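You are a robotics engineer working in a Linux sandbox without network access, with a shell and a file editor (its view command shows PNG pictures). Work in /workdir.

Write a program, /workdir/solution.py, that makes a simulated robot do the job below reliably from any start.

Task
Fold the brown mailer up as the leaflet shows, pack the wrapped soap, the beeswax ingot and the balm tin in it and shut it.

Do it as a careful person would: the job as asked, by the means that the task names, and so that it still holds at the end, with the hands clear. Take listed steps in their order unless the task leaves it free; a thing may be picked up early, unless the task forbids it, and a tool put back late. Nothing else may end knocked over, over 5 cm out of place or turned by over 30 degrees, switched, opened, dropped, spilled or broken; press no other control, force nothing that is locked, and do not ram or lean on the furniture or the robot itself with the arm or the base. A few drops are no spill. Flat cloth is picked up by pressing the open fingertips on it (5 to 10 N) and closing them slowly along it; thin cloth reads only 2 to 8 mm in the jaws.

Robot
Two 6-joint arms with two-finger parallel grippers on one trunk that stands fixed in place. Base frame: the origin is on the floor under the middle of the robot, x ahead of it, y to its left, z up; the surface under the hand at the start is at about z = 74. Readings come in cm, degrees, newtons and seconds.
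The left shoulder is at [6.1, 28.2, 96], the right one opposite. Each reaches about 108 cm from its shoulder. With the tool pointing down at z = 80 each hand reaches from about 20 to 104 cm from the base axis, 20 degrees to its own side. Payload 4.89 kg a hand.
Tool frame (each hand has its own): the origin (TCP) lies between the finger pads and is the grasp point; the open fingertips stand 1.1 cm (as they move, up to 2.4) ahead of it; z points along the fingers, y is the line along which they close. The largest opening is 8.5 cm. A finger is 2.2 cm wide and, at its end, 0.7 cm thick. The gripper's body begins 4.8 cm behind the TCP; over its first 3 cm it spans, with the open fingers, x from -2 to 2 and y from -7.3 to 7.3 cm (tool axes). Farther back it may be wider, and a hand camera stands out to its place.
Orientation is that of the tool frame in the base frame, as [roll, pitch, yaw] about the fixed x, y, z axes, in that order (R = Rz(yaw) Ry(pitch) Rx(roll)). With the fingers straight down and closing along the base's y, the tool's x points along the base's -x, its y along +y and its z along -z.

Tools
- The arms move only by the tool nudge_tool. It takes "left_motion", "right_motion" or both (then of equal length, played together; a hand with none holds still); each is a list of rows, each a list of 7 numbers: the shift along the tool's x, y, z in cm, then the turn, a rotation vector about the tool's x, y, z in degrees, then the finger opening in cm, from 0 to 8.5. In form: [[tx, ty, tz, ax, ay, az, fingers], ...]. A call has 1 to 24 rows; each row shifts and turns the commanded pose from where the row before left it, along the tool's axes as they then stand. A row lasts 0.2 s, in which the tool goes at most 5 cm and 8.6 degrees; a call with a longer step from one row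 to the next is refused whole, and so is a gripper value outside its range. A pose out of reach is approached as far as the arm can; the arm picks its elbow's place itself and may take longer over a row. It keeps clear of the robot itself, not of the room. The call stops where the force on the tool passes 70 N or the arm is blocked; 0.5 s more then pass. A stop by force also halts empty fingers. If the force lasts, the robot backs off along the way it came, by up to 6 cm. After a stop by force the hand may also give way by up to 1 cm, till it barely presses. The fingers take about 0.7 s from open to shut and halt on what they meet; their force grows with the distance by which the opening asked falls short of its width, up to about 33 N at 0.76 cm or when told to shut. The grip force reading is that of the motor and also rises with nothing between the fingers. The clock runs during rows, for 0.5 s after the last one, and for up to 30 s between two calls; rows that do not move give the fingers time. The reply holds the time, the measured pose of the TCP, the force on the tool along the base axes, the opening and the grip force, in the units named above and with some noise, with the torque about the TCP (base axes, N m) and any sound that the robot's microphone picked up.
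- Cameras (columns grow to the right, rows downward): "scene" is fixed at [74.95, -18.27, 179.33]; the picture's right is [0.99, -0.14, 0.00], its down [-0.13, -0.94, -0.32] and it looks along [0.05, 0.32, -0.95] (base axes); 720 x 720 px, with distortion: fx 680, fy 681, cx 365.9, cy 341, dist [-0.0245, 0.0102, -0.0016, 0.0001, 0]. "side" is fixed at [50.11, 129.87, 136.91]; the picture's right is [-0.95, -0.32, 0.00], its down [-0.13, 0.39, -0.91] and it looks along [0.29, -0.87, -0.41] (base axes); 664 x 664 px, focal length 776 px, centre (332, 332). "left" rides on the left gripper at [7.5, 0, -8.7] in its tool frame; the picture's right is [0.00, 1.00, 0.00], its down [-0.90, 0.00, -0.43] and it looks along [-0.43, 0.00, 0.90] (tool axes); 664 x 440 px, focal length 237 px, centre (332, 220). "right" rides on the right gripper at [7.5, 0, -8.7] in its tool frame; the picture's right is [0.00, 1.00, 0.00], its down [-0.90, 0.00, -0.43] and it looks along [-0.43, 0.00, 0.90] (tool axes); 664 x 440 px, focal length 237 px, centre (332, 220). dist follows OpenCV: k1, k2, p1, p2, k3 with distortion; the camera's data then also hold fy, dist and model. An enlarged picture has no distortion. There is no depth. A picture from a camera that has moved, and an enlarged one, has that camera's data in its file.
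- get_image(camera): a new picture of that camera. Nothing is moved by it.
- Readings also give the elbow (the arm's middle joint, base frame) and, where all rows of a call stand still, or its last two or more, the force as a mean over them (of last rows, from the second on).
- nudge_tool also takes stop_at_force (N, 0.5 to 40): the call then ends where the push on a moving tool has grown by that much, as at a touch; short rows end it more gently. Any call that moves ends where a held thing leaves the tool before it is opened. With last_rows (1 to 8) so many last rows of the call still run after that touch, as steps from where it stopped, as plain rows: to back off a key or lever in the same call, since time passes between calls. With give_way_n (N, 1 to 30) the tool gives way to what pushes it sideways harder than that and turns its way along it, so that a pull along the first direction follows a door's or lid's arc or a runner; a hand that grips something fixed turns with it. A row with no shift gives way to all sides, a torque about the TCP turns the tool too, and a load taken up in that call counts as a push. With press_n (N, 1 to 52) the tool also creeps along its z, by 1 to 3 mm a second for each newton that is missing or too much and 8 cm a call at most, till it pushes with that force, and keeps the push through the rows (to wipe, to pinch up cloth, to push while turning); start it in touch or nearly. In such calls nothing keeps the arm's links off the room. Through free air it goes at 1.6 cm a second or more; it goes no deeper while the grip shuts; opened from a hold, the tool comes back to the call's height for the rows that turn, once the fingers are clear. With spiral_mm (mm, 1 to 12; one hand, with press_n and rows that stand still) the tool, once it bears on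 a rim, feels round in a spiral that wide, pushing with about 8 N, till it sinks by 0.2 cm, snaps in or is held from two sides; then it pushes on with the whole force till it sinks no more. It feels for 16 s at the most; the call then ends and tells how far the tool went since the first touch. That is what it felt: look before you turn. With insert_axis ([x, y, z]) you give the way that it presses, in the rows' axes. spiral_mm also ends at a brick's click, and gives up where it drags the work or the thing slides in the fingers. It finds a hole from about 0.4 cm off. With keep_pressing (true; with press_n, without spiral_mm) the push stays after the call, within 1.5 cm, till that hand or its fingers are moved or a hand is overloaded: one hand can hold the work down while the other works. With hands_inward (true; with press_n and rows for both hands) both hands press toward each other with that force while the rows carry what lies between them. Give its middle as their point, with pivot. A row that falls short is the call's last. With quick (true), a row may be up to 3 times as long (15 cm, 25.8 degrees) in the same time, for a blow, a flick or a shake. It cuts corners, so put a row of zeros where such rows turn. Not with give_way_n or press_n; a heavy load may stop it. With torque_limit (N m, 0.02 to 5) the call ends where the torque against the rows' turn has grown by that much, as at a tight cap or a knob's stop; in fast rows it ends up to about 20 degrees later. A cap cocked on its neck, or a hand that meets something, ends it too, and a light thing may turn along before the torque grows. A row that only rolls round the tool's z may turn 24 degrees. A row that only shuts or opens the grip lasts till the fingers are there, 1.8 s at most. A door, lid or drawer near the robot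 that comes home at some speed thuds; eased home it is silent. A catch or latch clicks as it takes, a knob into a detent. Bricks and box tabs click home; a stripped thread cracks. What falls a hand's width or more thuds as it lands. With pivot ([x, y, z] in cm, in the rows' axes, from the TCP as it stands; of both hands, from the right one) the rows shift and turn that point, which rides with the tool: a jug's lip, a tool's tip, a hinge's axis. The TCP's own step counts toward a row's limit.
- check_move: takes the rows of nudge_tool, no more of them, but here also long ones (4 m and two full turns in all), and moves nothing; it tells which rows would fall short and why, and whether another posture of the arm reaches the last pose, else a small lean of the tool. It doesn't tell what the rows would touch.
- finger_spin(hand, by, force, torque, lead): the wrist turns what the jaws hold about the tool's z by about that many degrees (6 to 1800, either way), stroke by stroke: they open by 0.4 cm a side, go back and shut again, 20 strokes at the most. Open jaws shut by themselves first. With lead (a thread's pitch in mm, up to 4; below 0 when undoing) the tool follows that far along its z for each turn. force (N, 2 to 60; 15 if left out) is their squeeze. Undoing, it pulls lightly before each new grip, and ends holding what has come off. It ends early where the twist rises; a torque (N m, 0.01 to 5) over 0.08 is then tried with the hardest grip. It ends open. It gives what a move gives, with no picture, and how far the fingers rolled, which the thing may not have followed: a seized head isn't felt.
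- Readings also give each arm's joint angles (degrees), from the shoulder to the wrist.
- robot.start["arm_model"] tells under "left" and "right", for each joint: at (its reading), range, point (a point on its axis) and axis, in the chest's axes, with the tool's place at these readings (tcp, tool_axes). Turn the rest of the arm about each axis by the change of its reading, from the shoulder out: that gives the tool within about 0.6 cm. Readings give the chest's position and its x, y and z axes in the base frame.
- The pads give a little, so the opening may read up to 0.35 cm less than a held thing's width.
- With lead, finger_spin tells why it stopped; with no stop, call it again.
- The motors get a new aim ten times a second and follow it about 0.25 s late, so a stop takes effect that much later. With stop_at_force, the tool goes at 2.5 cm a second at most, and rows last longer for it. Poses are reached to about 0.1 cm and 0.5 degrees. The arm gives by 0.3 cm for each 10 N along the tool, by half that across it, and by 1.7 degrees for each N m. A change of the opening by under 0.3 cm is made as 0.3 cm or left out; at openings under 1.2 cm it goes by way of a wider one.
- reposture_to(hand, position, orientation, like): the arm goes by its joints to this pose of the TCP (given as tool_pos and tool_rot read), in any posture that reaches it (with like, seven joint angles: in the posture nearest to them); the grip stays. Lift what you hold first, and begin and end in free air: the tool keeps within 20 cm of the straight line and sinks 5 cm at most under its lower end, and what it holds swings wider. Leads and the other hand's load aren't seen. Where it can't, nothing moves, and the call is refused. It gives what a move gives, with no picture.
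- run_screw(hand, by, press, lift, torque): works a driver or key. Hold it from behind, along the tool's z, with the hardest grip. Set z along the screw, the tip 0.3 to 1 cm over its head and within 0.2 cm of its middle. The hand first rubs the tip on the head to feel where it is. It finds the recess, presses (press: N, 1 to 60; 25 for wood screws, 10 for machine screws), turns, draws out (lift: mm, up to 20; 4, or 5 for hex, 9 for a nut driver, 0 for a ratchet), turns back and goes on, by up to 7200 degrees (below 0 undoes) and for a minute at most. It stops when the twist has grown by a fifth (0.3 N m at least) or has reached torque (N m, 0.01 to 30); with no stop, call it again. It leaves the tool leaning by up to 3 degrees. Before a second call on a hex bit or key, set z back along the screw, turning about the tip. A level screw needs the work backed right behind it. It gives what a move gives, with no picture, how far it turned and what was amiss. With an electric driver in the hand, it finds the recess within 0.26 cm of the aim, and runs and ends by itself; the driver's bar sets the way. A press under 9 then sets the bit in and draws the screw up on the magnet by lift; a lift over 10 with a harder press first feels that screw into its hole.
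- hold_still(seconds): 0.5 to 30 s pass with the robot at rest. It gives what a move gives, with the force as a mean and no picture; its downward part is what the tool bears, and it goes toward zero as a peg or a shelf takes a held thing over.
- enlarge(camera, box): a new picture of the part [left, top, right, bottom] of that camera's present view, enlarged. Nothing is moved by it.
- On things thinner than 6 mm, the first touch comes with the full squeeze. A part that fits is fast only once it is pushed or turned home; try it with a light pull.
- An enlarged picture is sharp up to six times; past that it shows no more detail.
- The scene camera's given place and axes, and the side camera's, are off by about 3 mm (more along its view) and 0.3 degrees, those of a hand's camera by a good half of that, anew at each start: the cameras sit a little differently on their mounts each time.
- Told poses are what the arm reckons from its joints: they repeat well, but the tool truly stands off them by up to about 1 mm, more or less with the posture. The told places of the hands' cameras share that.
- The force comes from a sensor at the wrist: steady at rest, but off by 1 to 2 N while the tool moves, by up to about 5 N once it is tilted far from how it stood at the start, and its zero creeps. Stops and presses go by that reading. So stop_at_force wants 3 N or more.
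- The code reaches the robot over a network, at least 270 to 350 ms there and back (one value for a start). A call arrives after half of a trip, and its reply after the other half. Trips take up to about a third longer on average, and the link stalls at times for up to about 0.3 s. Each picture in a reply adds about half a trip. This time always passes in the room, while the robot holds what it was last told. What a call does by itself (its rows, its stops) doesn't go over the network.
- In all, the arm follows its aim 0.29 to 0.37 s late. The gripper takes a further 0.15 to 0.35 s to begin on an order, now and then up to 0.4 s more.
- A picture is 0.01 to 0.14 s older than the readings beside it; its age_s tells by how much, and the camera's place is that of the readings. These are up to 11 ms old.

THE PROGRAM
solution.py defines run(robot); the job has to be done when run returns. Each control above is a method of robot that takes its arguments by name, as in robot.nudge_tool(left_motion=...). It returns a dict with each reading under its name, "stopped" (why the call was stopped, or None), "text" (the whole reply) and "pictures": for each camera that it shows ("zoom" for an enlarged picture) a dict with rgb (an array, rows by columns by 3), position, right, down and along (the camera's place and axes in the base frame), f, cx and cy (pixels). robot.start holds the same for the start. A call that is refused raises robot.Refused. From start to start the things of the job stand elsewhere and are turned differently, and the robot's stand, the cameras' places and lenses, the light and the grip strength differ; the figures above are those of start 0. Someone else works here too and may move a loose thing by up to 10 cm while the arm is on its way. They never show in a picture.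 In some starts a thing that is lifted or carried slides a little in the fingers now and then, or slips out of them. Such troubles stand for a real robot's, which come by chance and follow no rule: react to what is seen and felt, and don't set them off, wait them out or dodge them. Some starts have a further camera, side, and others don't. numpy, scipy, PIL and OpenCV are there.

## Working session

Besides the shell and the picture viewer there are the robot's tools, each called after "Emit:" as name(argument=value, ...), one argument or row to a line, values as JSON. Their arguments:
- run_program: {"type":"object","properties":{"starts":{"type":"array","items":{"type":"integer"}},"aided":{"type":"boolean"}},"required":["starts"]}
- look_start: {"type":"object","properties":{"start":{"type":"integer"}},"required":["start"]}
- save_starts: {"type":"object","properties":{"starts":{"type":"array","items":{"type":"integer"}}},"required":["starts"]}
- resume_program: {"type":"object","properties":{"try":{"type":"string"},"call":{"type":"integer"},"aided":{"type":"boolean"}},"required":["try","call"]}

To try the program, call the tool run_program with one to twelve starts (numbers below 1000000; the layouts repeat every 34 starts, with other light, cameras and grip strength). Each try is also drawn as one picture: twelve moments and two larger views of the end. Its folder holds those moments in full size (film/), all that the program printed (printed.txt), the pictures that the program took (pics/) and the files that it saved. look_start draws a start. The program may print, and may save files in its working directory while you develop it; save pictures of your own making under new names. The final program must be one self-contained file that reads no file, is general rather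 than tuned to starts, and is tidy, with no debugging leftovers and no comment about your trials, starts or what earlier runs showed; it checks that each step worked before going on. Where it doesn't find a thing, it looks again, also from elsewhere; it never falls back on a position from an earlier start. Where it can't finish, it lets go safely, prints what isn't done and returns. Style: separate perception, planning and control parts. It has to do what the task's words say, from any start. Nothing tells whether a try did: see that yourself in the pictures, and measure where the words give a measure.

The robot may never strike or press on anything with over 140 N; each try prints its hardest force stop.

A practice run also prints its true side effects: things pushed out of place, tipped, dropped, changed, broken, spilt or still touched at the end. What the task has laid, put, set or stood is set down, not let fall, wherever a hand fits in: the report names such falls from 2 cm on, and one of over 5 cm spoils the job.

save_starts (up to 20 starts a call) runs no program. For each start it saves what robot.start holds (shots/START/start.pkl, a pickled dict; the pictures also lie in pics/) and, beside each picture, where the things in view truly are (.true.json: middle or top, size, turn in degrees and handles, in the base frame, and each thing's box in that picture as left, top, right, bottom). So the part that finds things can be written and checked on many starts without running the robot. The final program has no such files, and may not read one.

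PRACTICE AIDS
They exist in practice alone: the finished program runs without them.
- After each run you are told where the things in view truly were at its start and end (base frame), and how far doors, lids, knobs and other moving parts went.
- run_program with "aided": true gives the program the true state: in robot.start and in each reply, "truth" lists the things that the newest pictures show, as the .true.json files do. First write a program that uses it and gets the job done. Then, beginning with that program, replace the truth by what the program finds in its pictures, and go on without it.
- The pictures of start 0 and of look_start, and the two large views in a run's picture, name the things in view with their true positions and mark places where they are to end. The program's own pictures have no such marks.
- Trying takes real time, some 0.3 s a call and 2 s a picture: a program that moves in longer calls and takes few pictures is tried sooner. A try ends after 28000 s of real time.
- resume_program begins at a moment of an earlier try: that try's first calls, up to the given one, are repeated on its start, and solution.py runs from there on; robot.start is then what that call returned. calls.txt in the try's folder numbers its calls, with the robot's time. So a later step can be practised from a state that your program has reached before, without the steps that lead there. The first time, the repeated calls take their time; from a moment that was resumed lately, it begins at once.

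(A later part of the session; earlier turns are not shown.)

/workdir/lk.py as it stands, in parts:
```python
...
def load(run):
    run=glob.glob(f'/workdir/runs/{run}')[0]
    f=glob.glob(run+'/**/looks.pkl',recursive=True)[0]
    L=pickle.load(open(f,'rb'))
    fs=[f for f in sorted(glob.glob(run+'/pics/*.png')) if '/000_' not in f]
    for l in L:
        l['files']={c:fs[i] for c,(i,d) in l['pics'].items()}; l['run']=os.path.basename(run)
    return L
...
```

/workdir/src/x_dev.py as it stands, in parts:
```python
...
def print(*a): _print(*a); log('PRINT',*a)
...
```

```bash
cd /workdir; cat src/x_dev.py; cat dry.py
```

```text
# ---- development only ----
import sys,pickle,copy,traceback
np.set_printoptions(precision=2, suppress=True, linewidth=200)
_LOG=open('log.txt','w')
def log(*a): print(*a,file=_LOG,flush=True)
_print=print
def print(*a): _print(*a); log('PRINT',*a)
TRUE={'front wall':'front','back wall':'back','lid':'lid','tuck flap':'flap'}
for _s in SIDES:
    for _k,_n in (('front ear','front ear'),('back ear','back ear'),('outer wall','outer'),('wall top','top'),('inner wall','inner'),('lid wing','wing')): TRUE[HAND[_s]+' '+_k]=(_n,_s)
def short(k): return k if isinstance(k,str) else 'LR'[k[1]>0]+k[0].replace('front ','f').replace('back ','b')
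def where():
    f=sys._getframe(); o=[]
    while f:
        if isinstance(f.f_locals.get('self'),Job) and f.f_code.co_name not in('go','lift','attempt','fold','<genexpr>'): o.append(f.f_code.co_name)
        f=f.f_back
    return '<'.join(o[:2])
class Spy:
    def __init__(s,r):
        s._r=r; s.start=r.start; s.Refused=r.Refused; s.n=0; s.T={}; s.fresh={}; s.note(r.start); s.job=None; s.npics=0; s.looks=[]; s.pics=[]; s.states={}
    def note(s,r):
        if r.get('truth'):
            s.fresh.update({t['name']:t for t in r['truth']}); s.T.update(s.fresh)
    def angles(s): return {TRUE[k[13:]]:t['now'] for k,t in s.fresh.items() if k[13:] in TRUE and 'now' in t}
    def __getattr__(s,name):
        def call(**kw):
            r=getattr(s._r,name)(**kw); s.n+=1; s.note(r)
            o=f'[{s.n}] {where()}'
            if name in ('get_image','enlarge'):
                s.pics.append((kw['camera'],s.npics,{k:v for k,v in list(r['pictures'].values())[0].items() if k!='rgb'},r.get(kw['camera']+'_finger_gap'))); s.npics+=1
                return r
            elif name in ('nudge_tool','hold_still'):
                st=r['stopped'] or ''
                o+=f" t={r['clock']} {'TOUCH' if 'as much as was asked' in st else 'LEFT-TOOL' if 'held thing left' in st else st}"
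                f=s.job.eyes.box or Frame(0,0,0,0)
                for h in ('left','right'):
                    F=np.array(r[h+'_contact_force'])
                    if h+'_motion' in kw or np.linalg.norm(F)>6:
                        R=Rotation.from_euler('xyz',r[h+'_tool_rot'],degrees=True).as_matrix(); g=r[h+'_finger_gap']
                        o+=f" | {h[0]} {f.to_local(tip_of(Pose(np.array(r[h+'_tool_pos']),R,g)))} F{np.round(F@f.R).astype(int)} g{g} p{r[h+'_joint angles'][0]:.0f}"
                ex=[l for l in r['text'].split('\n') if not l.startswith(('left_','right_','clock','chest','stopped')) and 'joints allow' not in l]
                if ex and name=='nudge_tool': o+=' '+str(ex)
            else: o+=' '+name+' '+r['text'][:100]
            log(o)
            return r
        return call
    def true_frame(s):
        m=s.fresh.get('brown mailer'); ref={'':(0,0),' front wall':(0,-6.4),' back wall':(0,6.4),' left outer wall':(-10.32,0),' right outer wall':(10.32,0)}
        if not m: return None
        A=[];Q=[]
        for k,v in ref.items():
            t=s.fresh.get('brown mailer'+k)
            if t: A.append(v); Q.append((t.get('pivot') or t['centre'])[:2])
        yaw=m['yaw']; c=complex(*m['centre'][:2])
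        if len(A)>=3:
            A=np.array(A)@[1,1j]; Q=np.array(Q)@[1,1j]; y2=np.degrees(np.angle(((Q-Q.mean())*np.conj(A-A.mean())).sum()))
            yaw=yaw+np.clip(wrap(y2-yaw),-0.5,0.5); c=Q.mean()-np.exp(1j*np.radians(yaw))*A.mean()
        return Frame(c.real,c.imag,74.0,yaw)
    def state(s):
        j=s.job; e=j.eyes; fr=lambda f:f and (*map(float,f.origin),float(f.yaw))
        return dict(table=float(e.table),mounts={k:list(map(float,v)) for k,v in e.mounts.items()},desk=fr(e.desk),board=fr(e.board),box=fr(e.box),folds=dict(e.folds),angles={k:round(float(v),1) for k,v in e.angles.items()},station=fr(j.station),free_side=j.free_side)
    def record(s,kind,before,**more):
        t=s.true_frame()
        s.looks.append(dict(kind=kind,n=s.n,tag=where(),pics=s.pics,before=before,after=s.state(),frame=t and (*t.origin,t.yaw),angles=s.angles(),truth=dict(s.fresh),**more))
        s.pics=[]; s.fresh={}; pickle.dump(s.looks,open('looks.pkl','wb'))
SPY=None; TRACE=[]
def traced(fn,get):
    def g(*a,**k):
        r=fn(*a,**k); TRACE.append(get(r)); return r
    return g
search=traced(search,lambda r:f's{r[1]:.2f}'); share=traced(share,lambda r:f'={r:.2f}'); follow=traced(follow,lambda r:f'{(r.support-.4).sum():.0f}')
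def watched(name):
    fn=getattr(Eyes,name); depth=[0]
    def g(e,*a):
        if sys._getframe(1).f_code.co_name=='find_good': return fn(e,*a)
        TRACE.clear(); before=SPY.state(); r=fn(e,*a); o=f'[{SPY.n}] LOOK {where()} {name} '+' '.join(TRACE)
        if name in('find_good','fit_good'):
            t=SPY.fresh.get(a[0].name); o+=f" {a[0].name} {a[1].camera} -> {r and place_of(r)} box {r and e.box.to_local(r.origin)}"
            if t and r: o+=f" err {r.origin[:2]-t['centre'][:2]} {wrap(r.yaw+90-t['yaw'],a[0].period):.0f}"
            elif t: o+=f" true {t['centre']} {t['yaw']}"
            SPY.record(name,before,good=a[0].name,args=a[2:])
        else:
            t=SPY.true_frame(); A=SPY.angles(); o+=f' -> {r} {place_of(e.box)}'
            if t: o+=f' err {t.to_local(e.box.origin)[:2]} {wrap(e.box.yaw-t.yaw):.1f}'
            if name=='watch':
                keys=[k for k in (a[0][0] if a[0] else {}) if any(c.get(k)!=a[0][0][k] for c in a[0]) or len(a[0])==1]
                o+=' '+' '.join(f"{short(k)}={e.folds.get(k)}:{e.angles.get(k,0):.0f}"+(f'({A[k]:.0f})' if k in A else '') for k in keys)
            else: o+=f' desk {place_of(e.desk)} board {place_of(e.board)} table {e.table:.2f}'
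            SPY.record(name,before,outcomes=a[0] if name=='watch' else None)
        log(o); return r
    setattr(Eyes,name,g)
for _n in ('find_layout','calibrate','watch','find_good','fit_good'): watched(_n)
_init,_steps,_run=Job.__init__,Job.steps,run
RESUME=None
def _new_init(j,robot):
    _init(j,robot); SPY.job=j
    if RESUME:
        e=j.eyes; S=RESUME['state']; e.table=S['table']; e.mounts={k:np.array(v) for k,v in S['mounts'].items()}; e.folds=S['folds']; e.angles=S['angles']
        e.desk,e.board,e.box,j.station=(Frame(*S[k]) for k in('desk','board','box','station')); j.free_side=S['free_side']; e.overview=e.view('scene')
def _new_steps(j):
    def mark(i,w,f):
        def g():
            log(f'STEP {i} {w} after call {SPY.n}'); SPY.states[i]=(SPY.n,SPY.state()); pickle.dump(SPY.states,open('states.pkl','wb')); f()
        return w,g
    st=_steps(j)
    if 'dev_steps' in globals(): st=dev_steps(j,st)
    st=[mark(i,w,f) for i,(w,f) in enumerate(st)]
    return st[RESUME['step']:RESUME['end']] if RESUME else st
Job.__init__,Job.steps=_new_init,_new_steps
def run(robot):
    global SPY
    SPY=Spy(robot)
    try: _run(SPY)
    except Exception as e:
        log(traceback.format_exc()); print('CRASH',repr(e))
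"""dry run: IK on every commanded row"""
import sys,os
exec(open('/workdir/clr.py').read())
for f in ('d_see','c_plan','b_ctrl','f_job'): exec(open(f'/workdir/src/{f}.py').read())
def where():
    f=sys._getframe(); o=[]
    while f:
        if isinstance(f.f_locals.get('self'),Job) and f.f_code.co_name not in('go','lift','attempt','fold','<genexpr>'): o.append(f.f_code.co_name)
        f=f.f_back
    return '<'.join(o[:2])
class Fake:
    def __init__(s):
        s.q={k:ARM[k].at.copy() for k in SIDES}; s.pose={k:Pose(*ARM[k].fk(s.q[k])[:2],8.5) for k in SIDES}; s.held={}; s.start=s.read(); s.rec=[]; s.rows=0; s.calls=0
    def read(s,stopped=None):
        r={'stopped':stopped,'text':''}
        for k in SIDES:
            p=s.pose[k]; r[HAND[k]+'_tool_pos']=p.p; r[HAND[k]+'_tool_rot']=Rotation.from_matrix(p.R).as_euler('xyz',degrees=True); r[HAND[k]+'_finger_gap']=max(p.gap,s.held.get(k,0.9))
        return r
    def hold_still(s,seconds): s.rows+=5*seconds; return s.read()
    def check_move(s,**kw):
        k=LEFT if 'left_motion' in kw else RIGHT; p=s.pose[k]; q=s.q[k]
        for r in list(kw.values())[0]:
            n=Pose(p.p+p.R@r[:3],p.R@Rotation.from_rotvec(r[3:6],degrees=True).as_matrix(),r[6])
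            for t in np.linspace(0,1,8)[1:]: b=blend(p,n,t); q,e=ARM[k].ik(b.p,b.R,q)
            p=n
            if e>0.1 or abs(q[2])<12: return {'text':'fall short'}
        return {'text':'ok'}
    def nudge_tool(s,**kw):
        n=len(kw.get('left_motion') or kw['right_motion']); s.rows+=n; s.calls+=1; tag=where()
        for i in range(n):
            for k in SIDES:
                if HAND[k]+'_motion' in kw:
                    r=kw[HAND[k]+'_motion'][i]; p=s.pose[k]
                    assert np.linalg.norm(r[:3])<=5 and np.linalg.norm(r[3:6])<=8.6,(tag,r)
                    s.pose[k]=p=Pose(p.p+p.R@r[:3],p.R@Rotation.from_rotvec(r[3:6],degrees=True).as_matrix(),r[6])
                    s.q[k],e=ARM[k].ik(p.p,p.R,s.q[k]); s.rec.append((tag,k,s.q[k].copy(),e,s.gap() if i%3==0 else 99,p,s.job.eyes.box,dict(s.job.eyes.folds)))
                    if 'stop_at_force' in kw and lowest(p)<{'feel_table':74,'pick':74.9,'set_down':74.6}.get(tag.split('<')[0],0)+.05: return s.read('as much as was asked')
        return s.read()
    def caps(s,k):
        x,R,P,A=ARM[k].fk(s.q[k]); z=R[:,2]; n=unit(P[4]-P[3]); c=x-z*24.2; t=unit(c-P[4])
        return [(x-z*12,c-z*3,4.6),(c,P[4]-t*3,4.6),(P[4],P[3]-n*3,4.6),(P[3],P[2],4.8),(P[2]-n*3,P[2]+n*15,6.5),(P[2]+n*13.1,P[1],6.5)]
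    def gap(s):
        return min(np.linalg.norm(np.linspace(a,b,10)[:,None]-np.linspace(c,d,10)[None],axis=-1).min()-r-q for a,b,r in s.caps(LEFT) for c,d,q in s.caps(RIGHT))
import glob,json,pickle
def truth(n):
    T={}
    for f in glob.glob(f'/workdir/shots/{n}/pics/*.true.json'):
        j=json.load(open(f)); j=j if isinstance(j,list) else j.get('things',j)
        for t in j: T[t['name']]=t
    return T
class FakeEyes(Eyes):
    def view(s,c): return None
    def close_up(s,p): return None
    def find_layout(s,c):
        T=s.T; s.desk=Frame(57,0,74,-90); m=T['brown mailer']; s.box=Frame(*m['centre'][:2],74,m['yaw']); return True
    def calibrate(s,v): s.box=Frame(*s.box.origin[:2],s.table,s.box.yaw); s.desk=Frame(57,0,s.table,-90); return True
    def watch(s,o):
        s.folds={**s.folds,**(o[0] if o else {})}; s.angles={k:s.folds.get(k,0) for k in PANELS}; return True
    def find_good(s,g,v,p,*a):
        s.robot.held[RIGHT]=g.width
        if over_floor(s.box,p): s.robot.held={}; return Frame(*s.box.to_world(({SOAP.name:-5.5,TIN.name:5.4}.get(g.name,0),.3,.3)),s.box.yaw)
        return s.goods[g.name]
    def fit_good(s,g,v,p,c): return s.goods[g.name]
LAY=json.load(open('/workdir/layouts.json'))
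def setup(n):
    r=Fake(); j=Job(r); r.job=j; j.eyes=e=FakeEyes(r); e.T=T=truth(n)
    have=[g for g in (TIN,INGOT,SOAP) if g.name in T]; off={TIN.name:1,INGOT.name:0,SOAP.name:-1}
    b=T.get('order board') or T[INGOT.name]; e.board=Frame(*b['centre'][:2],74,T[have[-1].name]['yaw'])
    if len(have)==3: e.goods={g.name:Frame(*T[g.name]['centre'][:2],74.9,T[g.name]['yaw']-90) for g in have}
    else:
        g=[g for g in have if g is not INGOT][0]; d=(np.r_[T[g.name]['centre'][:2],74]-e.board.origin)*off[g.name]
        e.goods={k:Frame(*(e.board.origin+d*o+UP*.9),e.board.yaw-90) for k,o in off.items()}
    return r,j
def summary(r):
    from itertools import groupby
    for tag,g in groupby(r.rec,lambda t:t[0]):
        g=list(g)
        for k in SIDES:
            Q=np.array([t[2] for t in g if t[1]==k])
            if not len(Q): continue
            e=max(t[3] for t in g if t[1]==k); gap=min(t[4] for t in g)
            bad=[]
            if Q[:,0].max()>47: bad.append(f'pan {Q[:,0].max():.1f}')
            if np.abs(Q[:,2]).max()>148: bad.append(f'elbow {np.abs(Q[:,2]).max():.0f}')
            if Q[:,3].max()>265: bad.append(f'q4 {Q[:,3].max():.0f}')
            if np.abs(Q[:,5]).max()>165: bad.append(f'roll {np.abs(Q[:,5]).max():.0f}')
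            if np.abs(np.sin(np.radians(Q[:,4]))).min()<0.25: bad.append('wrist sing')
            if e>0.1: bad.append(f'err {e:.1f}')
            if gap<3: bad.append(f'arms {gap:.1f}')
            if bad: print('  ',tag,HAND[k],bad)
def dry(n,only=None):
    r,j=setup(n)
    for i,(w,f) in enumerate(j.steps()):
        if only is None or i in only:
            try: f()
            except Failure as e: print('   FAIL',w,e)
        if i==0: y0=j.station.origin[1]
    print('layout',n,'y0',y0,'rows',r.rows,'calls',r.calls); summary(r); return r
if __name__=='__main__':
    for n in map(int,sys.argv[1:]): dry(n)
```

```bash
cd /workdir; ./mk dev; (nohup python3 dry.py $(seq 0 33) > /tmp/dry_all.txt 2>&1 &) ; sleep 1; echo ok
```

```text
1556 solution.py
ok
```

Emit:
run_program(
  starts=[29,12,16,19],
  aided=true,
)

```text
start 29: the program crashed; ended at 0 s after 0 calls; force stops 0; side effects: none; picture: runs/047_start29/film.png
truly, at the start (base frame, cm): brown mailer middle [75.8, 39.5, 74.1], turned -141.0 degrees; wrapped soap middle [89.3, -0.4, 75.8], turned -98.0 degrees; brown mailer inside top [76.0, 39.1, 74.3], turned -141.0 degrees; beeswax ingot middle [81.2, 0.7, 75.7], turned -98.0 degrees; balm tin middle [73.1, 1.9, 75.7], turned -98.0 degrees; brown mailer front wall middle [69.6, 47.0, 74.1], turned to 0.0 degrees (shut 90.0, open 0.0); brown mailer right front ear middle [59.7, 38.8, 74.1], turned to -0.0 degrees (shut 90.0, open 0.0); brown mailer right outer wall middle [65.1, 30.7, 74.1], turned to 0.0 degrees (shut 90.0, open 0.0); brown mailer right wall top middle [62.2, 28.4, 74.1], turned to 0.0 degrees (shut 90.0, open 0.0); brown mailer left front ear middle [79.6, 55.1, 74.1], turned to -0.0 degrees (shut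 90.0, open 0.0); brown mailer right inner wall middle [59.4, 26.0, 74.1], turned to 0.0 degrees (shut 90.0, open 0.0); brown mailer back wall middle [82.0, 31.9, 74.1], turned to -0.0 degrees (shut 90.0, open 0.0); brown mailer left outer wall middle [86.4, 48.2, 74.1], turned to 0.0 degrees (shut 90.0, open 0.0); brown mailer right back ear middle [71.9, 23.8, 74.1], turned to 0.0 degrees (shut 90.0, open 0.0); brown mailer left wall top middle [89.3, 50.5, 74.1], turned to 0.0 degrees (shut 90.0, open 0.0); order board middle [81.2, 0.7, 74.4], turned -98.0 degrees
truly, at the end (base frame, cm): brown mailer middle [75.8, 39.5, 74.1], turned -141.0 degrees; wrapped soap middle [89.3, -0.4, 75.8], turned -98.0 degrees; brown mailer inside top [76.0, 39.1, 74.3], turned -141.0 degrees; beeswax ingot middle [81.2, 0.7, 75.7], turned -98.0 degrees; balm tin middle [73.1, 1.9, 75.7], turned -98.0 degrees; brown mailer front wall middle [69.6, 47.0, 74.1], turned to 0.0 degrees (shut 90.0, open 0.0); brown mailer right front ear middle [59.7, 38.8, 74.1], turned to -0.0 degrees (shut 90.0, open 0.0); brown mailer right outer wall middle [65.1, 30.7, 74.1], turned to 0.0 degrees (shut 90.0, open 0.0); brown mailer right wall top middle [62.2, 28.4, 74.1], turned to 0.0 degrees (shut 90.0, open 0.0); brown mailer left front ear middle [79.6, 55.1, 74.1], turned to -0.0 degrees (shut 90.0, open 0.0); brown mailer right inner wall middle [59.4, 26.0, 74.1], turned to 0.0 degrees (shut 90.0, open 0.0); brown mailer back wall middle [82.0, 31.9, 74.1], turned to -0.0 degrees (shut 90.0, open 0.0); brown mailer left outer wall middle [86.4, 48.2, 74.1], turned to 0.0 degrees (shut 90.0, open 0.0); brown mailer right back ear middle [71.9, 23.8, 74.1], turned to 0.0 degrees (shut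 90.0, open 0.0); brown mailer left wall top middle [89.3, 50.5, 74.1], turned to 0.0 degrees (shut 90.0, open 0.0); order board middle [81.2, 0.7, 74.4], turned -98.0 degrees
truly, parts that move: brown mailer front wall turns from 90 (shut) to 0 (open) degrees: 0 at the start, 0 to 0 on the way, 0 at the end; brown mailer right front ear turns from 90 (shut) to 0 (open) degrees: -0 at the start, -0 to -0 on the way, -0 at the end; brown mailer right outer wall turns from 90 (shut) to 0 (open) degrees: 0 at the start, 0 to 0 on the way, 0 at the end; brown mailer right wall top turns from 90 (shut) to 0 (open) degrees: 0 at the start, 0 to 0 on the way, 0 at the end; brown mailer left front ear turns from 90 (shut) to 0 (open) degrees: -0 at the start, -0 to -0 on the way, -0 at the end; brown mailer right inner wall turns from 90 (shut) to 0 (open) degrees: 0 at the start, 0 to 0 on the way, 0 at the end; brown mailer back wall turns from 90 (shut) to 0 (open) degrees: -0 at the start, -0 to -0 on the way, -0 at the end; brown mailer left outer wall turns from 90 (shut) to 0 (open) degrees: 0 at the start, 0 to 0 on the way, 0 at the end
Traceback (most recent call last):
  File "solution.py", line 1554, in run
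    try: _run(SPY)
         ~~~~^^^^^
  File "solution.py", line 1431, in run
    step()
    ~~~~^^
  File "solution.py", line 1544, in g
    log(f'STEP {i} {w} after call {SPY.n}'); SPY.states[i]=(SPY.n,SPY.state()); pickle.dump(SPY.states,open('states.pkl','wb')); f()
    ~~~^^^^^^^^^^^^^^^^^^^^^^^^^^^^^^^^^^^^
  File "solution.py", line 1446, in log
    def log(*a): print(*a,file=_LOG,flush=True)
                 ~~~~~^^^^^^^^^^^^^^^^^^^^^^^^^
TypeError: print() got an unexpected keyword argument 'file'

During handling of the above exception, another exception occurred:

Traceback (most recent call last):
  File "solution.py", line 1556, in run
    log(traceback.format_exc()); print('CRASH',repr(e))
    ~~~^^^^^^^^^^^^^^^^^^^^^^^^
  File "solution.py", line 1446, in log
    def log(*a): print(*a,file=_LOG,flush=True)
                 ~~~~~^^^^^^^^^^^^^^^^^^^^^^^^^
TypeError: print() got an unexpected keyword argument 'file'

start 12: the program crashed; ended at 0 s after 0 calls; force stops 0; side effects: none; picture: runs/047_start12/film.png
truly, at the start (base frame, cm): brown mailer middle [81.0, 28.4, 74.1], turned -167.0 degrees; wrapped soap middle [83.0, -17.8, 75.8], turned -119.0 degrees; brown mailer inside top [81.1, 28.0, 74.3], turned -167.0 degrees; beeswax ingot middle [75.8, -13.8, 75.7], turned -119.0 degrees; balm tin middle [68.7, -9.8, 75.7], turned -119.0 degrees; brown mailer right front ear middle [66.3, 35.0, 74.1], turned to -0.0 degrees (shut 90.0, open 0.0); brown mailer right wall top middle [63.9, 24.5, 74.1], turned to 0.0 degrees (shut 90.0, open 0.0); brown mailer right inner wall middle [60.3, 23.7, 74.1], turned to 0.0 degrees (shut 90.0, open 0.0); brown mailer right outer wall middle [67.6, 25.4, 74.1], turned to 0.0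 degrees (shut 90.0, open 0.0); brown mailer front wall middle [78.8, 37.9, 74.1], turned to 0.0 degrees (shut 90.0, open 0.0); order board middle [75.8, -13.8, 74.4], turned -119.0 degrees; brown mailer right back ear middle [70.6, 16.1, 74.1], turned to 0.0 degrees (shut 90.0, open 0.0); brown mailer back wall middle [83.1, 18.8, 74.1], turned to -0.0 degrees (shut 90.0, open 0.0); brown mailer right lid wing middle [73.8, 6.8, 74.1], turned to 0.0 degrees (shut 90.0, open 0.0); brown mailer left front ear middle [91.4, 40.7, 74.1], turned to -0.0 degrees (shut 90.0, open 0.0); brown mailer left outer wall middle [94.4, 31.5, 74.1], turned to 0.0 degrees (shut 90.0, open 0.0)
truly, at the end (base frame, cm): brown mailer middle [81.0, 28.4, 74.1], turned -167.0 degrees; wrapped soap middle [83.0, -17.8, 75.8], turned -119.0 degrees; brown mailer inside top [81.1, 28.0, 74.3], turned -167.0 degrees; beeswax ingot middle [75.8, -13.8, 75.7], turned -119.0 degrees; balm tin middle [68.7, -9.8, 75.7], turned -119.0 degrees; brown mailer right front ear middle [66.3, 35.0, 74.1], turned to -0.0 degrees (shut 90.0, open 0.0); brown mailer right wall top middle [63.9, 24.5, 74.1], turned to 0.0 degrees (shut 90.0, open 0.0); brown mailer right inner wall middle [60.3, 23.7, 74.1], turned to 0.0 degrees (shut 90.0, open 0.0); brown mailer right outer wall middle [67.6, 25.4, 74.1], turned to 0.0 degrees (shut 90.0, open 0.0); brown mailer front wall middle [78.8, 37.9, 74.1], turned to 0.0 degrees (shut 90.0, open 0.0); order board middle [75.8, -13.8, 74.4], turned -119.0 degrees; brown mailer right back ear middle [70.6, 16.1, 74.1], turned to 0.0 degrees (shut 90.0, open 0.0); brown mailer back wall middle [83.1, 18.8, 74.1], turned to -0.0 degrees (shut 90.0, open 0.0);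 brown mailer right lid wing middle [73.8, 6.8, 74.1], turned to 0.0 degrees (shut 90.0, open 0.0); brown mailer left front ear middle [91.4, 40.7, 74.1], turned to -0.0 degrees (shut 90.0, open 0.0); brown mailer left outer wall middle [94.4, 31.5, 74.1], turned to 0.0 degrees (shut 90.0, open 0.0)
truly, parts that move: brown mailer right front ear turns from 90 (shut) to 0 (open) degrees: -0 at the start, -0 to -0 on the way, -0 at the end; brown mailer right wall top turns from 90 (shut) to 0 (open) degrees: 0 at the start, 0 to 0 on the way, 0 at the end; brown mailer right inner wall turns from 90 (shut) to 0 (open) degrees: 0 at the start, 0 to 0 on the way, 0 at the end; brown mailer right outer wall turns from 90 (shut) to 0 (open) degrees: 0 at the start, 0 to 0 on the way, 0 at the end; brown mailer front wall turns from 90 (shut) to 0 (open) degrees: 0 at the start, 0 to 0 on the way, 0 at the end; brown mailer right back ear turns from 90 (shut) to 0 (open) degrees: 0 at the start, 0 to 0 on the way, 0 at the end; brown mailer back wall turns from 90 (shut) to 0 (open) degrees: -0 at the start, -0 to -0 on the way, -0 at the end; brown mailer right lid wing turns from 90 (shut) to 0 (open) degrees: 0 at the start, 0 to 0 on the way, 0 at the end
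Traceback (most recent call last):
  File "solution.py", line 1554, in run
    try: _run(SPY)
         ~~~~^^^^^
  File "solution.py", line 1431, in run
    step()
    ~~~~^^
  File "solution.py", line 1544, in g
    log(f'STEP {i} {w} after call {SPY.n}'); SPY.states[i]=(SPY.n,SPY.state()); pickle.dump(SPY.states,open('states.pkl','wb')); f()
    ~~~^^^^^^^^^^^^^^^^^^^^^^^^^^^^^^^^^^^^
  File "solution.py", line 1446, in log
    def log(*a): print(*a,file=_LOG,flush=True)
                 ~~~~~^^^^^^^^^^^^^^^^^^^^^^^^^
TypeError: print() got an unexpected keyword argument 'file'

During handling of the above exception, another exception occurred:

Traceback (most recent call last):
  File "solution.py", line 1556, in run
    log(traceback.format_exc()); print('CRASH',repr(e))
    ~~~^^^^^^^^^^^^^^^^^^^^^^^^
  File "solution.py", line 1446, in log
    def log(*a): print(*a,file=_LOG,flush=True)
                 ~~~~~^^^^^^^^^^^^^^^^^^^^^^^^^
TypeError: print() got an unexpected keyword argument 'file'

start 16: the program crashed; ended at 0 s after 0 calls; force stops 0; side effects: none; picture: runs/047_start16/film.png
truly, at the start (base frame, cm): brown mailer middle [71.0, 32.1, 74.1], turned -101.0 degrees; wrapped soap middle [94.6, -7.0, 75.8], turned -52.0 degrees; brown mailer inside top [71.4, 32.0, 74.3], turned -101.0 degrees; beeswax ingot middle [88.1, -12.0, 75.7], turned -52.0 degrees; balm tin middle [81.6, -17.0, 75.7], turned -52.0 degrees; brown mailer front wall middle [61.4, 34.0, 74.1], turned to 0.0 degrees (shut 90.0, open 0.0); brown mailer right front ear middle [59.0, 21.3, 74.1], turned to -0.0 degrees (shut 90.0, open 0.0); brown mailer right outer wall middle [68.4, 18.6, 74.1], turned to 0.0 degrees (shut 90.0, open 0.0); brown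 mailer left front ear middle [64.0, 46.6, 74.1], turned to -0.0 degrees (shut 90.0, open 0.0); brown mailer right wall top middle [67.6, 14.9, 74.1], turned to 0.0 degrees (shut 90.0, open 0.0); brown mailer left outer wall middle [73.6, 45.6, 74.1], turned to 0.0 degrees (shut 90.0, open 0.0); brown mailer back wall middle [80.6, 30.2, 74.1], turned to -0.0 degrees (shut 90.0, open 0.0); brown mailer right inner wall middle [66.9, 11.3, 74.1], turned to 0.0 degrees (shut 90.0, open 0.0); brown mailer right back ear middle [78.0, 17.6, 74.1], turned to 0.0 degrees (shut 90.0, open 0.0); brown mailer left wall top middle [74.4, 49.3, 74.1], turned to 0.0 degrees (shut 90.0, open 0.0); brown mailer left back ear middle [83.0, 42.9, 74.1], turned to 0.0 degrees (shut 90.0, open 0.0)
truly, at the end (base frame, cm): brown mailer middle [71.0, 32.1, 74.1], turned -101.0 degrees; wrapped soap middle [94.6, -7.0, 75.8], turned -52.0 degrees; brown mailer inside top [71.4, 32.0, 74.3], turned -101.0 degrees; beeswax ingot middle [88.1, -12.0, 75.7], turned -52.0 degrees; balm tin middle [81.6, -17.0, 75.7], turned -52.0 degrees; brown mailer front wall middle [61.4, 34.0, 74.1], turned to 0.0 degrees (shut 90.0, open 0.0); brown mailer right front ear middle [59.0, 21.3, 74.1], turned to -0.0 degrees (shut 90.0, open 0.0); brown mailer right outer wall middle [68.4, 18.6, 74.1], turned to 0.0 degrees (shut 90.0, open 0.0); brown mailer left front ear middle [64.0, 46.6, 74.1], turned to -0.0 degrees (shut 90.0, open 0.0); brown mailer right wall top middle [67.6, 14.9, 74.1], turned to 0.0 degrees (shut 90.0, open 0.0); brown mailer left outer wall middle [73.6, 45.6, 74.1], turned to 0.0 degrees (shut 90.0, open 0.0); brown mailer back wall middle [80.6, 30.2, 74.1], turned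 to -0.0 degrees (shut 90.0, open 0.0); brown mailer right inner wall middle [66.9, 11.3, 74.1], turned to 0.0 degrees (shut 90.0, open 0.0); brown mailer right back ear middle [78.0, 17.6, 74.1], turned to 0.0 degrees (shut 90.0, open 0.0); brown mailer left wall top middle [74.4, 49.3, 74.1], turned to 0.0 degrees (shut 90.0, open 0.0); brown mailer left back ear middle [83.0, 42.9, 74.1], turned to 0.0 degrees (shut 90.0, open 0.0)
truly, parts that move: brown mailer front wall turns from 90 (shut) to 0 (open) degrees: 0 at the start, 0 to 0 on the way, 0 at the end; brown mailer right front ear turns from 90 (shut) to 0 (open) degrees: -0 at the start, -0 to -0 on the way, -0 at the end; brown mailer right outer wall turns from 90 (shut) to 0 (open) degrees: 0 at the start, 0 to 0 on the way, 0 at the end; brown mailer left front ear turns from 90 (shut) to 0 (open) degrees: -0 at the start, -0 to -0 on the way, -0 at the end; brown mailer right wall top turns from 90 (shut) to 0 (open) degrees: 0 at the start, 0 to 0 on the way, 0 at the end; brown mailer left outer wall turns from 90 (shut) to 0 (open) degrees: 0 at the start, 0 to 0 on the way, 0 at the end; brown mailer back wall turns from 90 (shut) to 0 (open) degrees: -0 at the start, -0 to -0 on the way, -0 at the end; brown mailer right inner wall turns from 90 (shut) to 0 (open) degrees: 0 at the start, 0 to 0 on the way, 0 at the end
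Traceback (most recent call last):
  File "solution.py", line 1554, in run
    try: _run(SPY)
         ~~~~^^^^^
  File "solution.py", line 1431, in run
    step()
    ~~~~^^
  File "solution.py", line 1544, in g
    log(f'STEP {i} {w} after call {SPY.n}'); SPY.states[i]=(SPY.n,SPY.state()); pickle.dump(SPY.states,open('states.pkl','wb')); f()
    ~~~^^^^^^^^^^^^^^^^^^^^^^^^^^^^^^^^^^^^
  File "solution.py", line 1446, in log
    def log(*a): print(*a,file=_LOG,flush=True)
                 ~~~~~^^^^^^^^^^^^^^^^^^^^^^^^^
TypeError: print() got an unexpected keyword argument 'file'

During handling of the above exception, another exception occurred:

Traceback (most recent call last):
  File "solution.py", line 1556, in run
    log(traceback.format_exc()); print('CRASH',repr(e))
    ~~~^^^^^^^^^^^^^^^^^^^^^^^^
  File "solution.py", line 1446, in log
    def log(*a): print(*a,file=_LOG,flush=True)
                 ~~~~~^^^^^^^^^^^^^^^^^^^^^^^^^
TypeError: print() got an unexpected keyword argument 'file'

start 19: the program crashed; ended at 0 s after 0 calls; force stops 0; side effects: none; picture: runs/047_start19/film.png
truly, at the start (base frame, cm): brown mailer middle [73.8, 25.0, 74.1], turned -42.0 degrees; wrapped soap middle [82.9, -1.7, 75.8], turned -32.0 degrees; brown mailer inside top [74.1, 25.3, 74.3], turned -42.0 degrees; beeswax ingot middle [78.6, -8.6, 75.7], turned -32.0 degrees; balm tin middle [74.2, -15.6, 75.7], turned -32.0 degrees; brown mailer left back ear middle [70.7, 40.7, 74.1], turned to 0.0 degrees (shut 90.0, open 0.0); brown mailer left wall top middle [60.8, 36.6, 74.1], turned to 0.0 degrees (shut 90.0, open 0.0); brown mailer left outer wall middle [63.6, 34.1, 74.1], turned to 0.0 degrees (shut 90.0, open 0.0); brown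 mailer left inner wall middle [58.1, 39.1, 74.1], turned to 0.0 degrees (shut 90.0, open 0.0); brown mailer left lid wing middle [78.1, 47.3, 74.1], turned to 0.0 degrees (shut 90.0, open 0.0); brown mailer left front ear middle [57.8, 26.3, 74.1], turned to -0.0 degrees (shut 90.0, open 0.0); brown mailer back wall middle [80.4, 32.3, 74.1], turned to -0.0 degrees (shut 90.0, open 0.0); order board middle [78.6, -8.6, 74.4], turned -32.0 degrees; brown mailer lid middle [86.8, 39.4, 74.1], turned to -0.0 degrees (shut 90.0, open 0.0); brown mailer front wall middle [67.3, 17.7, 74.1], turned to 0.0 degrees (shut 90.0, open 0.0); brown mailer tuck flap middle [93.0, 46.4, 74.1], turned to -0.0 degrees (shut 90.0, open 0.0)
truly, at the end (base frame, cm): brown mailer middle [73.8, 25.0, 74.1], turned -42.0 degrees; wrapped soap middle [82.9, -1.7, 75.8], turned -32.0 degrees; brown mailer inside top [74.1, 25.3, 74.3], turned -42.0 degrees; beeswax ingot middle [78.6, -8.6, 75.7], turned -32.0 degrees; balm tin middle [74.2, -15.6, 75.7], turned -32.0 degrees; brown mailer left back ear middle [70.7, 40.7, 74.1], turned to 0.0 degrees (shut 90.0, open 0.0); brown mailer left wall top middle [60.8, 36.6, 74.1], turned to 0.0 degrees (shut 90.0, open 0.0); brown mailer left outer wall middle [63.6, 34.1, 74.1], turned to 0.0 degrees (shut 90.0, open 0.0); brown mailer left inner wall middle [58.1, 39.1, 74.1], turned to 0.0 degrees (shut 90.0, open 0.0); brown mailer left lid wing middle [78.1, 47.3, 74.1], turned to 0.0 degrees (shut 90.0, open 0.0); brown mailer left front ear middle [57.8, 26.3, 74.1], turned to -0.0 degrees (shut 90.0, open 0.0); brown mailer back wall middle [80.4, 32.3, 74.1], turned to -0.0 degrees (shut 90.0, open 0.0); order board middle [78.6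, -8.6, 74.4], turned -32.0 degrees; brown mailer lid middle [86.8, 39.4, 74.1], turned to -0.0 degrees (shut 90.0, open 0.0); brown mailer front wall middle [67.3, 17.7, 74.1], turned to 0.0 degrees (shut 90.0, open 0.0); brown mailer tuck flap middle [93.0, 46.4, 74.1], turned to -0.0 degrees (shut 90.0, open 0.0)
truly, parts that move: brown mailer left back ear turns from 90 (shut) to 0 (open) degrees: 0 at the start, 0 to 0 on the way, 0 at the end; brown mailer left wall top turns from 90 (shut) to 0 (open) degrees: 0 at the start, 0 to 0 on the way, 0 at the end; brown mailer left outer wall turns from 90 (shut) to 0 (open) degrees: 0 at the start, 0 to 0 on the way, 0 at the end; brown mailer left inner wall turns from 90 (shut) to 0 (open) degrees: 0 at the start, 0 to 0 on the way, 0 at the end; brown mailer left lid wing turns from 90 (shut) to 0 (open) degrees: 0 at the start, 0 to 0 on the way, 0 at the end; brown mailer left front ear turns from 90 (shut) to 0 (open) degrees: -0 at the start, -0 to -0 on the way, -0 at the end; brown mailer back wall turns from 90 (shut) to 0 (open) degrees: -0 at the start, -0 to -0 on the way, -0 at the end; brown mailer lid turns from 90 (shut) to 0 (open) degrees: -0 at the start, -0 to -0 on the way, -0 at the end
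Traceback (most recent call last):
  File "solution.py", line 1554, in run
    try: _run(SPY)
         ~~~~^^^^^
  File "solution.py", line 1431, in run
    step()
    ~~~~^^
  File "solution.py", line 1544, in g
    log(f'STEP {i} {w} after call {SPY.n}'); SPY.states[i]=(SPY.n,SPY.state()); pickle.dump(SPY.states,open('states.pkl','wb')); f()
    ~~~^^^^^^^^^^^^^^^^^^^^^^^^^^^^^^^^^^^^
  File "solution.py", line 1446, in log
    def log(*a): print(*a,file=_LOG,flush=True)
                 ~~~~~^^^^^^^^^^^^^^^^^^^^^^^^^
TypeError: print() got an unexpected keyword argument 'file'

During handling of the above exception, another exception occurred:

Traceback (most recent call last):
  File "solution.py", line 1556, in run
    log(traceback.format_exc()); print('CRASH',repr(e))
    ~~~^^^^^^^^^^^^^^^^^^^^^^^^
  File "solution.py", line 1446, in log
    def log(*a): print(*a,file=_LOG,flush=True)
                 ~~~~~^^^^^^^^^^^^^^^^^^^^^^^^^
TypeError: print() got an unexpected keyword argument 'file'
```

```bash
cd /workdir; sed -i 's/^def log(\*a): print(\*a,file=_LOG,flush=True)/def log(*a): _print(*a,file=_LOG,flush=True)/' src/x_dev.py; ./mk dev; mkdir -p /tmp/smoke; cd /tmp/smoke; cat > t.py <<'E'
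import pickle,runpy,numpy as np,time
S=pickle.load(open('/workdir/shots/29/start.pkl','rb'))
print(S.keys(), S['pictures'].keys())
class R:
    class Refused(Exception): pass
    start=S
    def get_image(s,camera): return {**S,'pictures':{camera:S['pictures'][camera]}}
    def enlarge(s,camera,box): return {**S,'pictures':{'zoom':S['pictures'][camera]}}
    def nudge_tool(s,**k): return {**S,'stopped':'as much as was asked' if 'stop_at_force' in k else None,'text':''}
    def hold_still(s,**k): return {**S,'stopped':None,'text':''}
    def check_move(s,**k): return {'text':''}
g=runpy.run_path('/workdir/solution.py')
t=time.time(); g['run'](R()); print(time.time()-t)
E
timeout 300 python3 t.py; cut -c1-200 log.txt | head -30; cat /tmp/dry_all.txt
```

```text
1556 solution.py
dict_keys(['stopped', 'text', 'clock', 'left_tool_pos', 'left_tool_rot', 'left_contact_force', 'left_ft_torque', 'left_finger_gap', 'left_gripper_force', 'left_joint angles', 'left_elbow', 'right_tool_pos', 'right_tool_rot', 'right_contact_force', 'right_ft_torque', 'right_finger_gap', 'right_gripper_force', 'right_joint angles', 'right_elbow', 'chest position', 'chest axes', 'pictures', 'arm_model']) dict_keys(['scene', 'right', 'left', 'side'])
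Giving up: the blank and the order board were not found. Not done: find the things; bring the blank to the table's edge; raise the back wall; raise the front wall; turn in the left ears; turn in the right ears; roll and lock the right side wall; roll and lock the left side wall; bring the tray onto the table; pack the wrapped soap; pack the balm tin; pack the beeswax ingot; fold the right wing; fold the left wing; fold the tuck flap; shut the lid
44.217042207717896
STEP 0 find the things after call 0
[1] survey t=0.0  | l [ 65.71  44.57 107.24] F[0 0 0] g8.53 p-15 | r [ 55.48  -7.85 105.81] F[0 0 0] g8.53 p22 ['']
[2] LOOK survey find_layout s0.47 s0.94 s0.98 -> True [ 74.5   40.27 220.  ] desk [ 56.5   0.  -89. ] board [80.5   1.85 84.  ] table 74.00
[3] feel_table<survey t=0.0  | r [45.5  24.63 31.81] F[0 0 0] g8.53 p22 ['']
[4] feel_table<survey t=0.0 TOUCH | r [45.5  24.63 31.81] F[0 0 0] g8.53 p22 ['']
[5] feel_table<survey t=0.0  | r [45.5  24.63 31.81] F[0 0 0] g8.53 p22 ['']
[6] survey t=0.0  | l [ 3.97 -8.94 33.24] F[0 0 0] g8.53 p-15 | r [45.5  24.63 31.81] F[0 0 0] g8.53 p22 ['']
[10] survey t=0.0  | l [ 3.97 -8.94 33.24] F[0 0 0] g8.53 p-15 | r [45.5  24.63 31.81] F[0 0 0] g8.53 p22 ['']
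[13] LOOK survey calibrate =0.30 =0.00 =0.00 =0.30 =0.00 =0.00 -> False [ 74.5   40.27 220.  ] desk [ 56.5   0.  -89. ] board [80.5   1.85 84.  ] table 105.81
[14] survey t=0.0  | l [ 3.97 -8.94 33.24] F[0 0 0] g8.53 p-15 | r [45.5  24.63 31.81] F[0 0 0] g8.53 p22 ['']
[17] LOOK survey find_layout s0.31 s0.36 s0.37 -> False [91.   17.97 45.  ] desk [ 59.5   0.  -89. ] board [ 78.7  -24.46  90.  ] table 105.81
[18] survey t=0.0  | l [ 0.93 36.69  1.43] F[0 0 0] g8.53 p-15 | r [-43.37   6.86   0.  ] F[0 0 0] g8.53 p22 ['']
[21] LOOK survey find_layout s0.31 s0.36 s0.37 -> False [91.   17.97 45.  ] desk [ 59.5   0.  -89. ] board [ 78.7  -24.46  90.  ] table 105.81
[22] survey t=0.0  | l [ 0.93 36.69  1.43] F[0 0 0] g8.53 p-15 | r [-43.37   6.86   0.  ] F[0 0 0] g8.53 p22 ['']
[25] LOOK survey find_layout s0.31 s0.36 s0.37 -> False [91.   17.97 45.  ] desk [ 59.5   0.  -89. ] board [ 78.7  -24.46  90.  ] table 105.81
PRINT Giving up: the blank and the order board were not found. Not done: find the things; bring the blank to the table's edge; raise the back wall; raise the front wall; turn in the left ears; turn in
[26] let_go t=0.0  | l [ 0.93 36.69  1.43] F[0 0 0] g8.53 p-15 | r [-43.37   6.86   0.  ] F[0 0 0] g8.53 p22 ['']
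```

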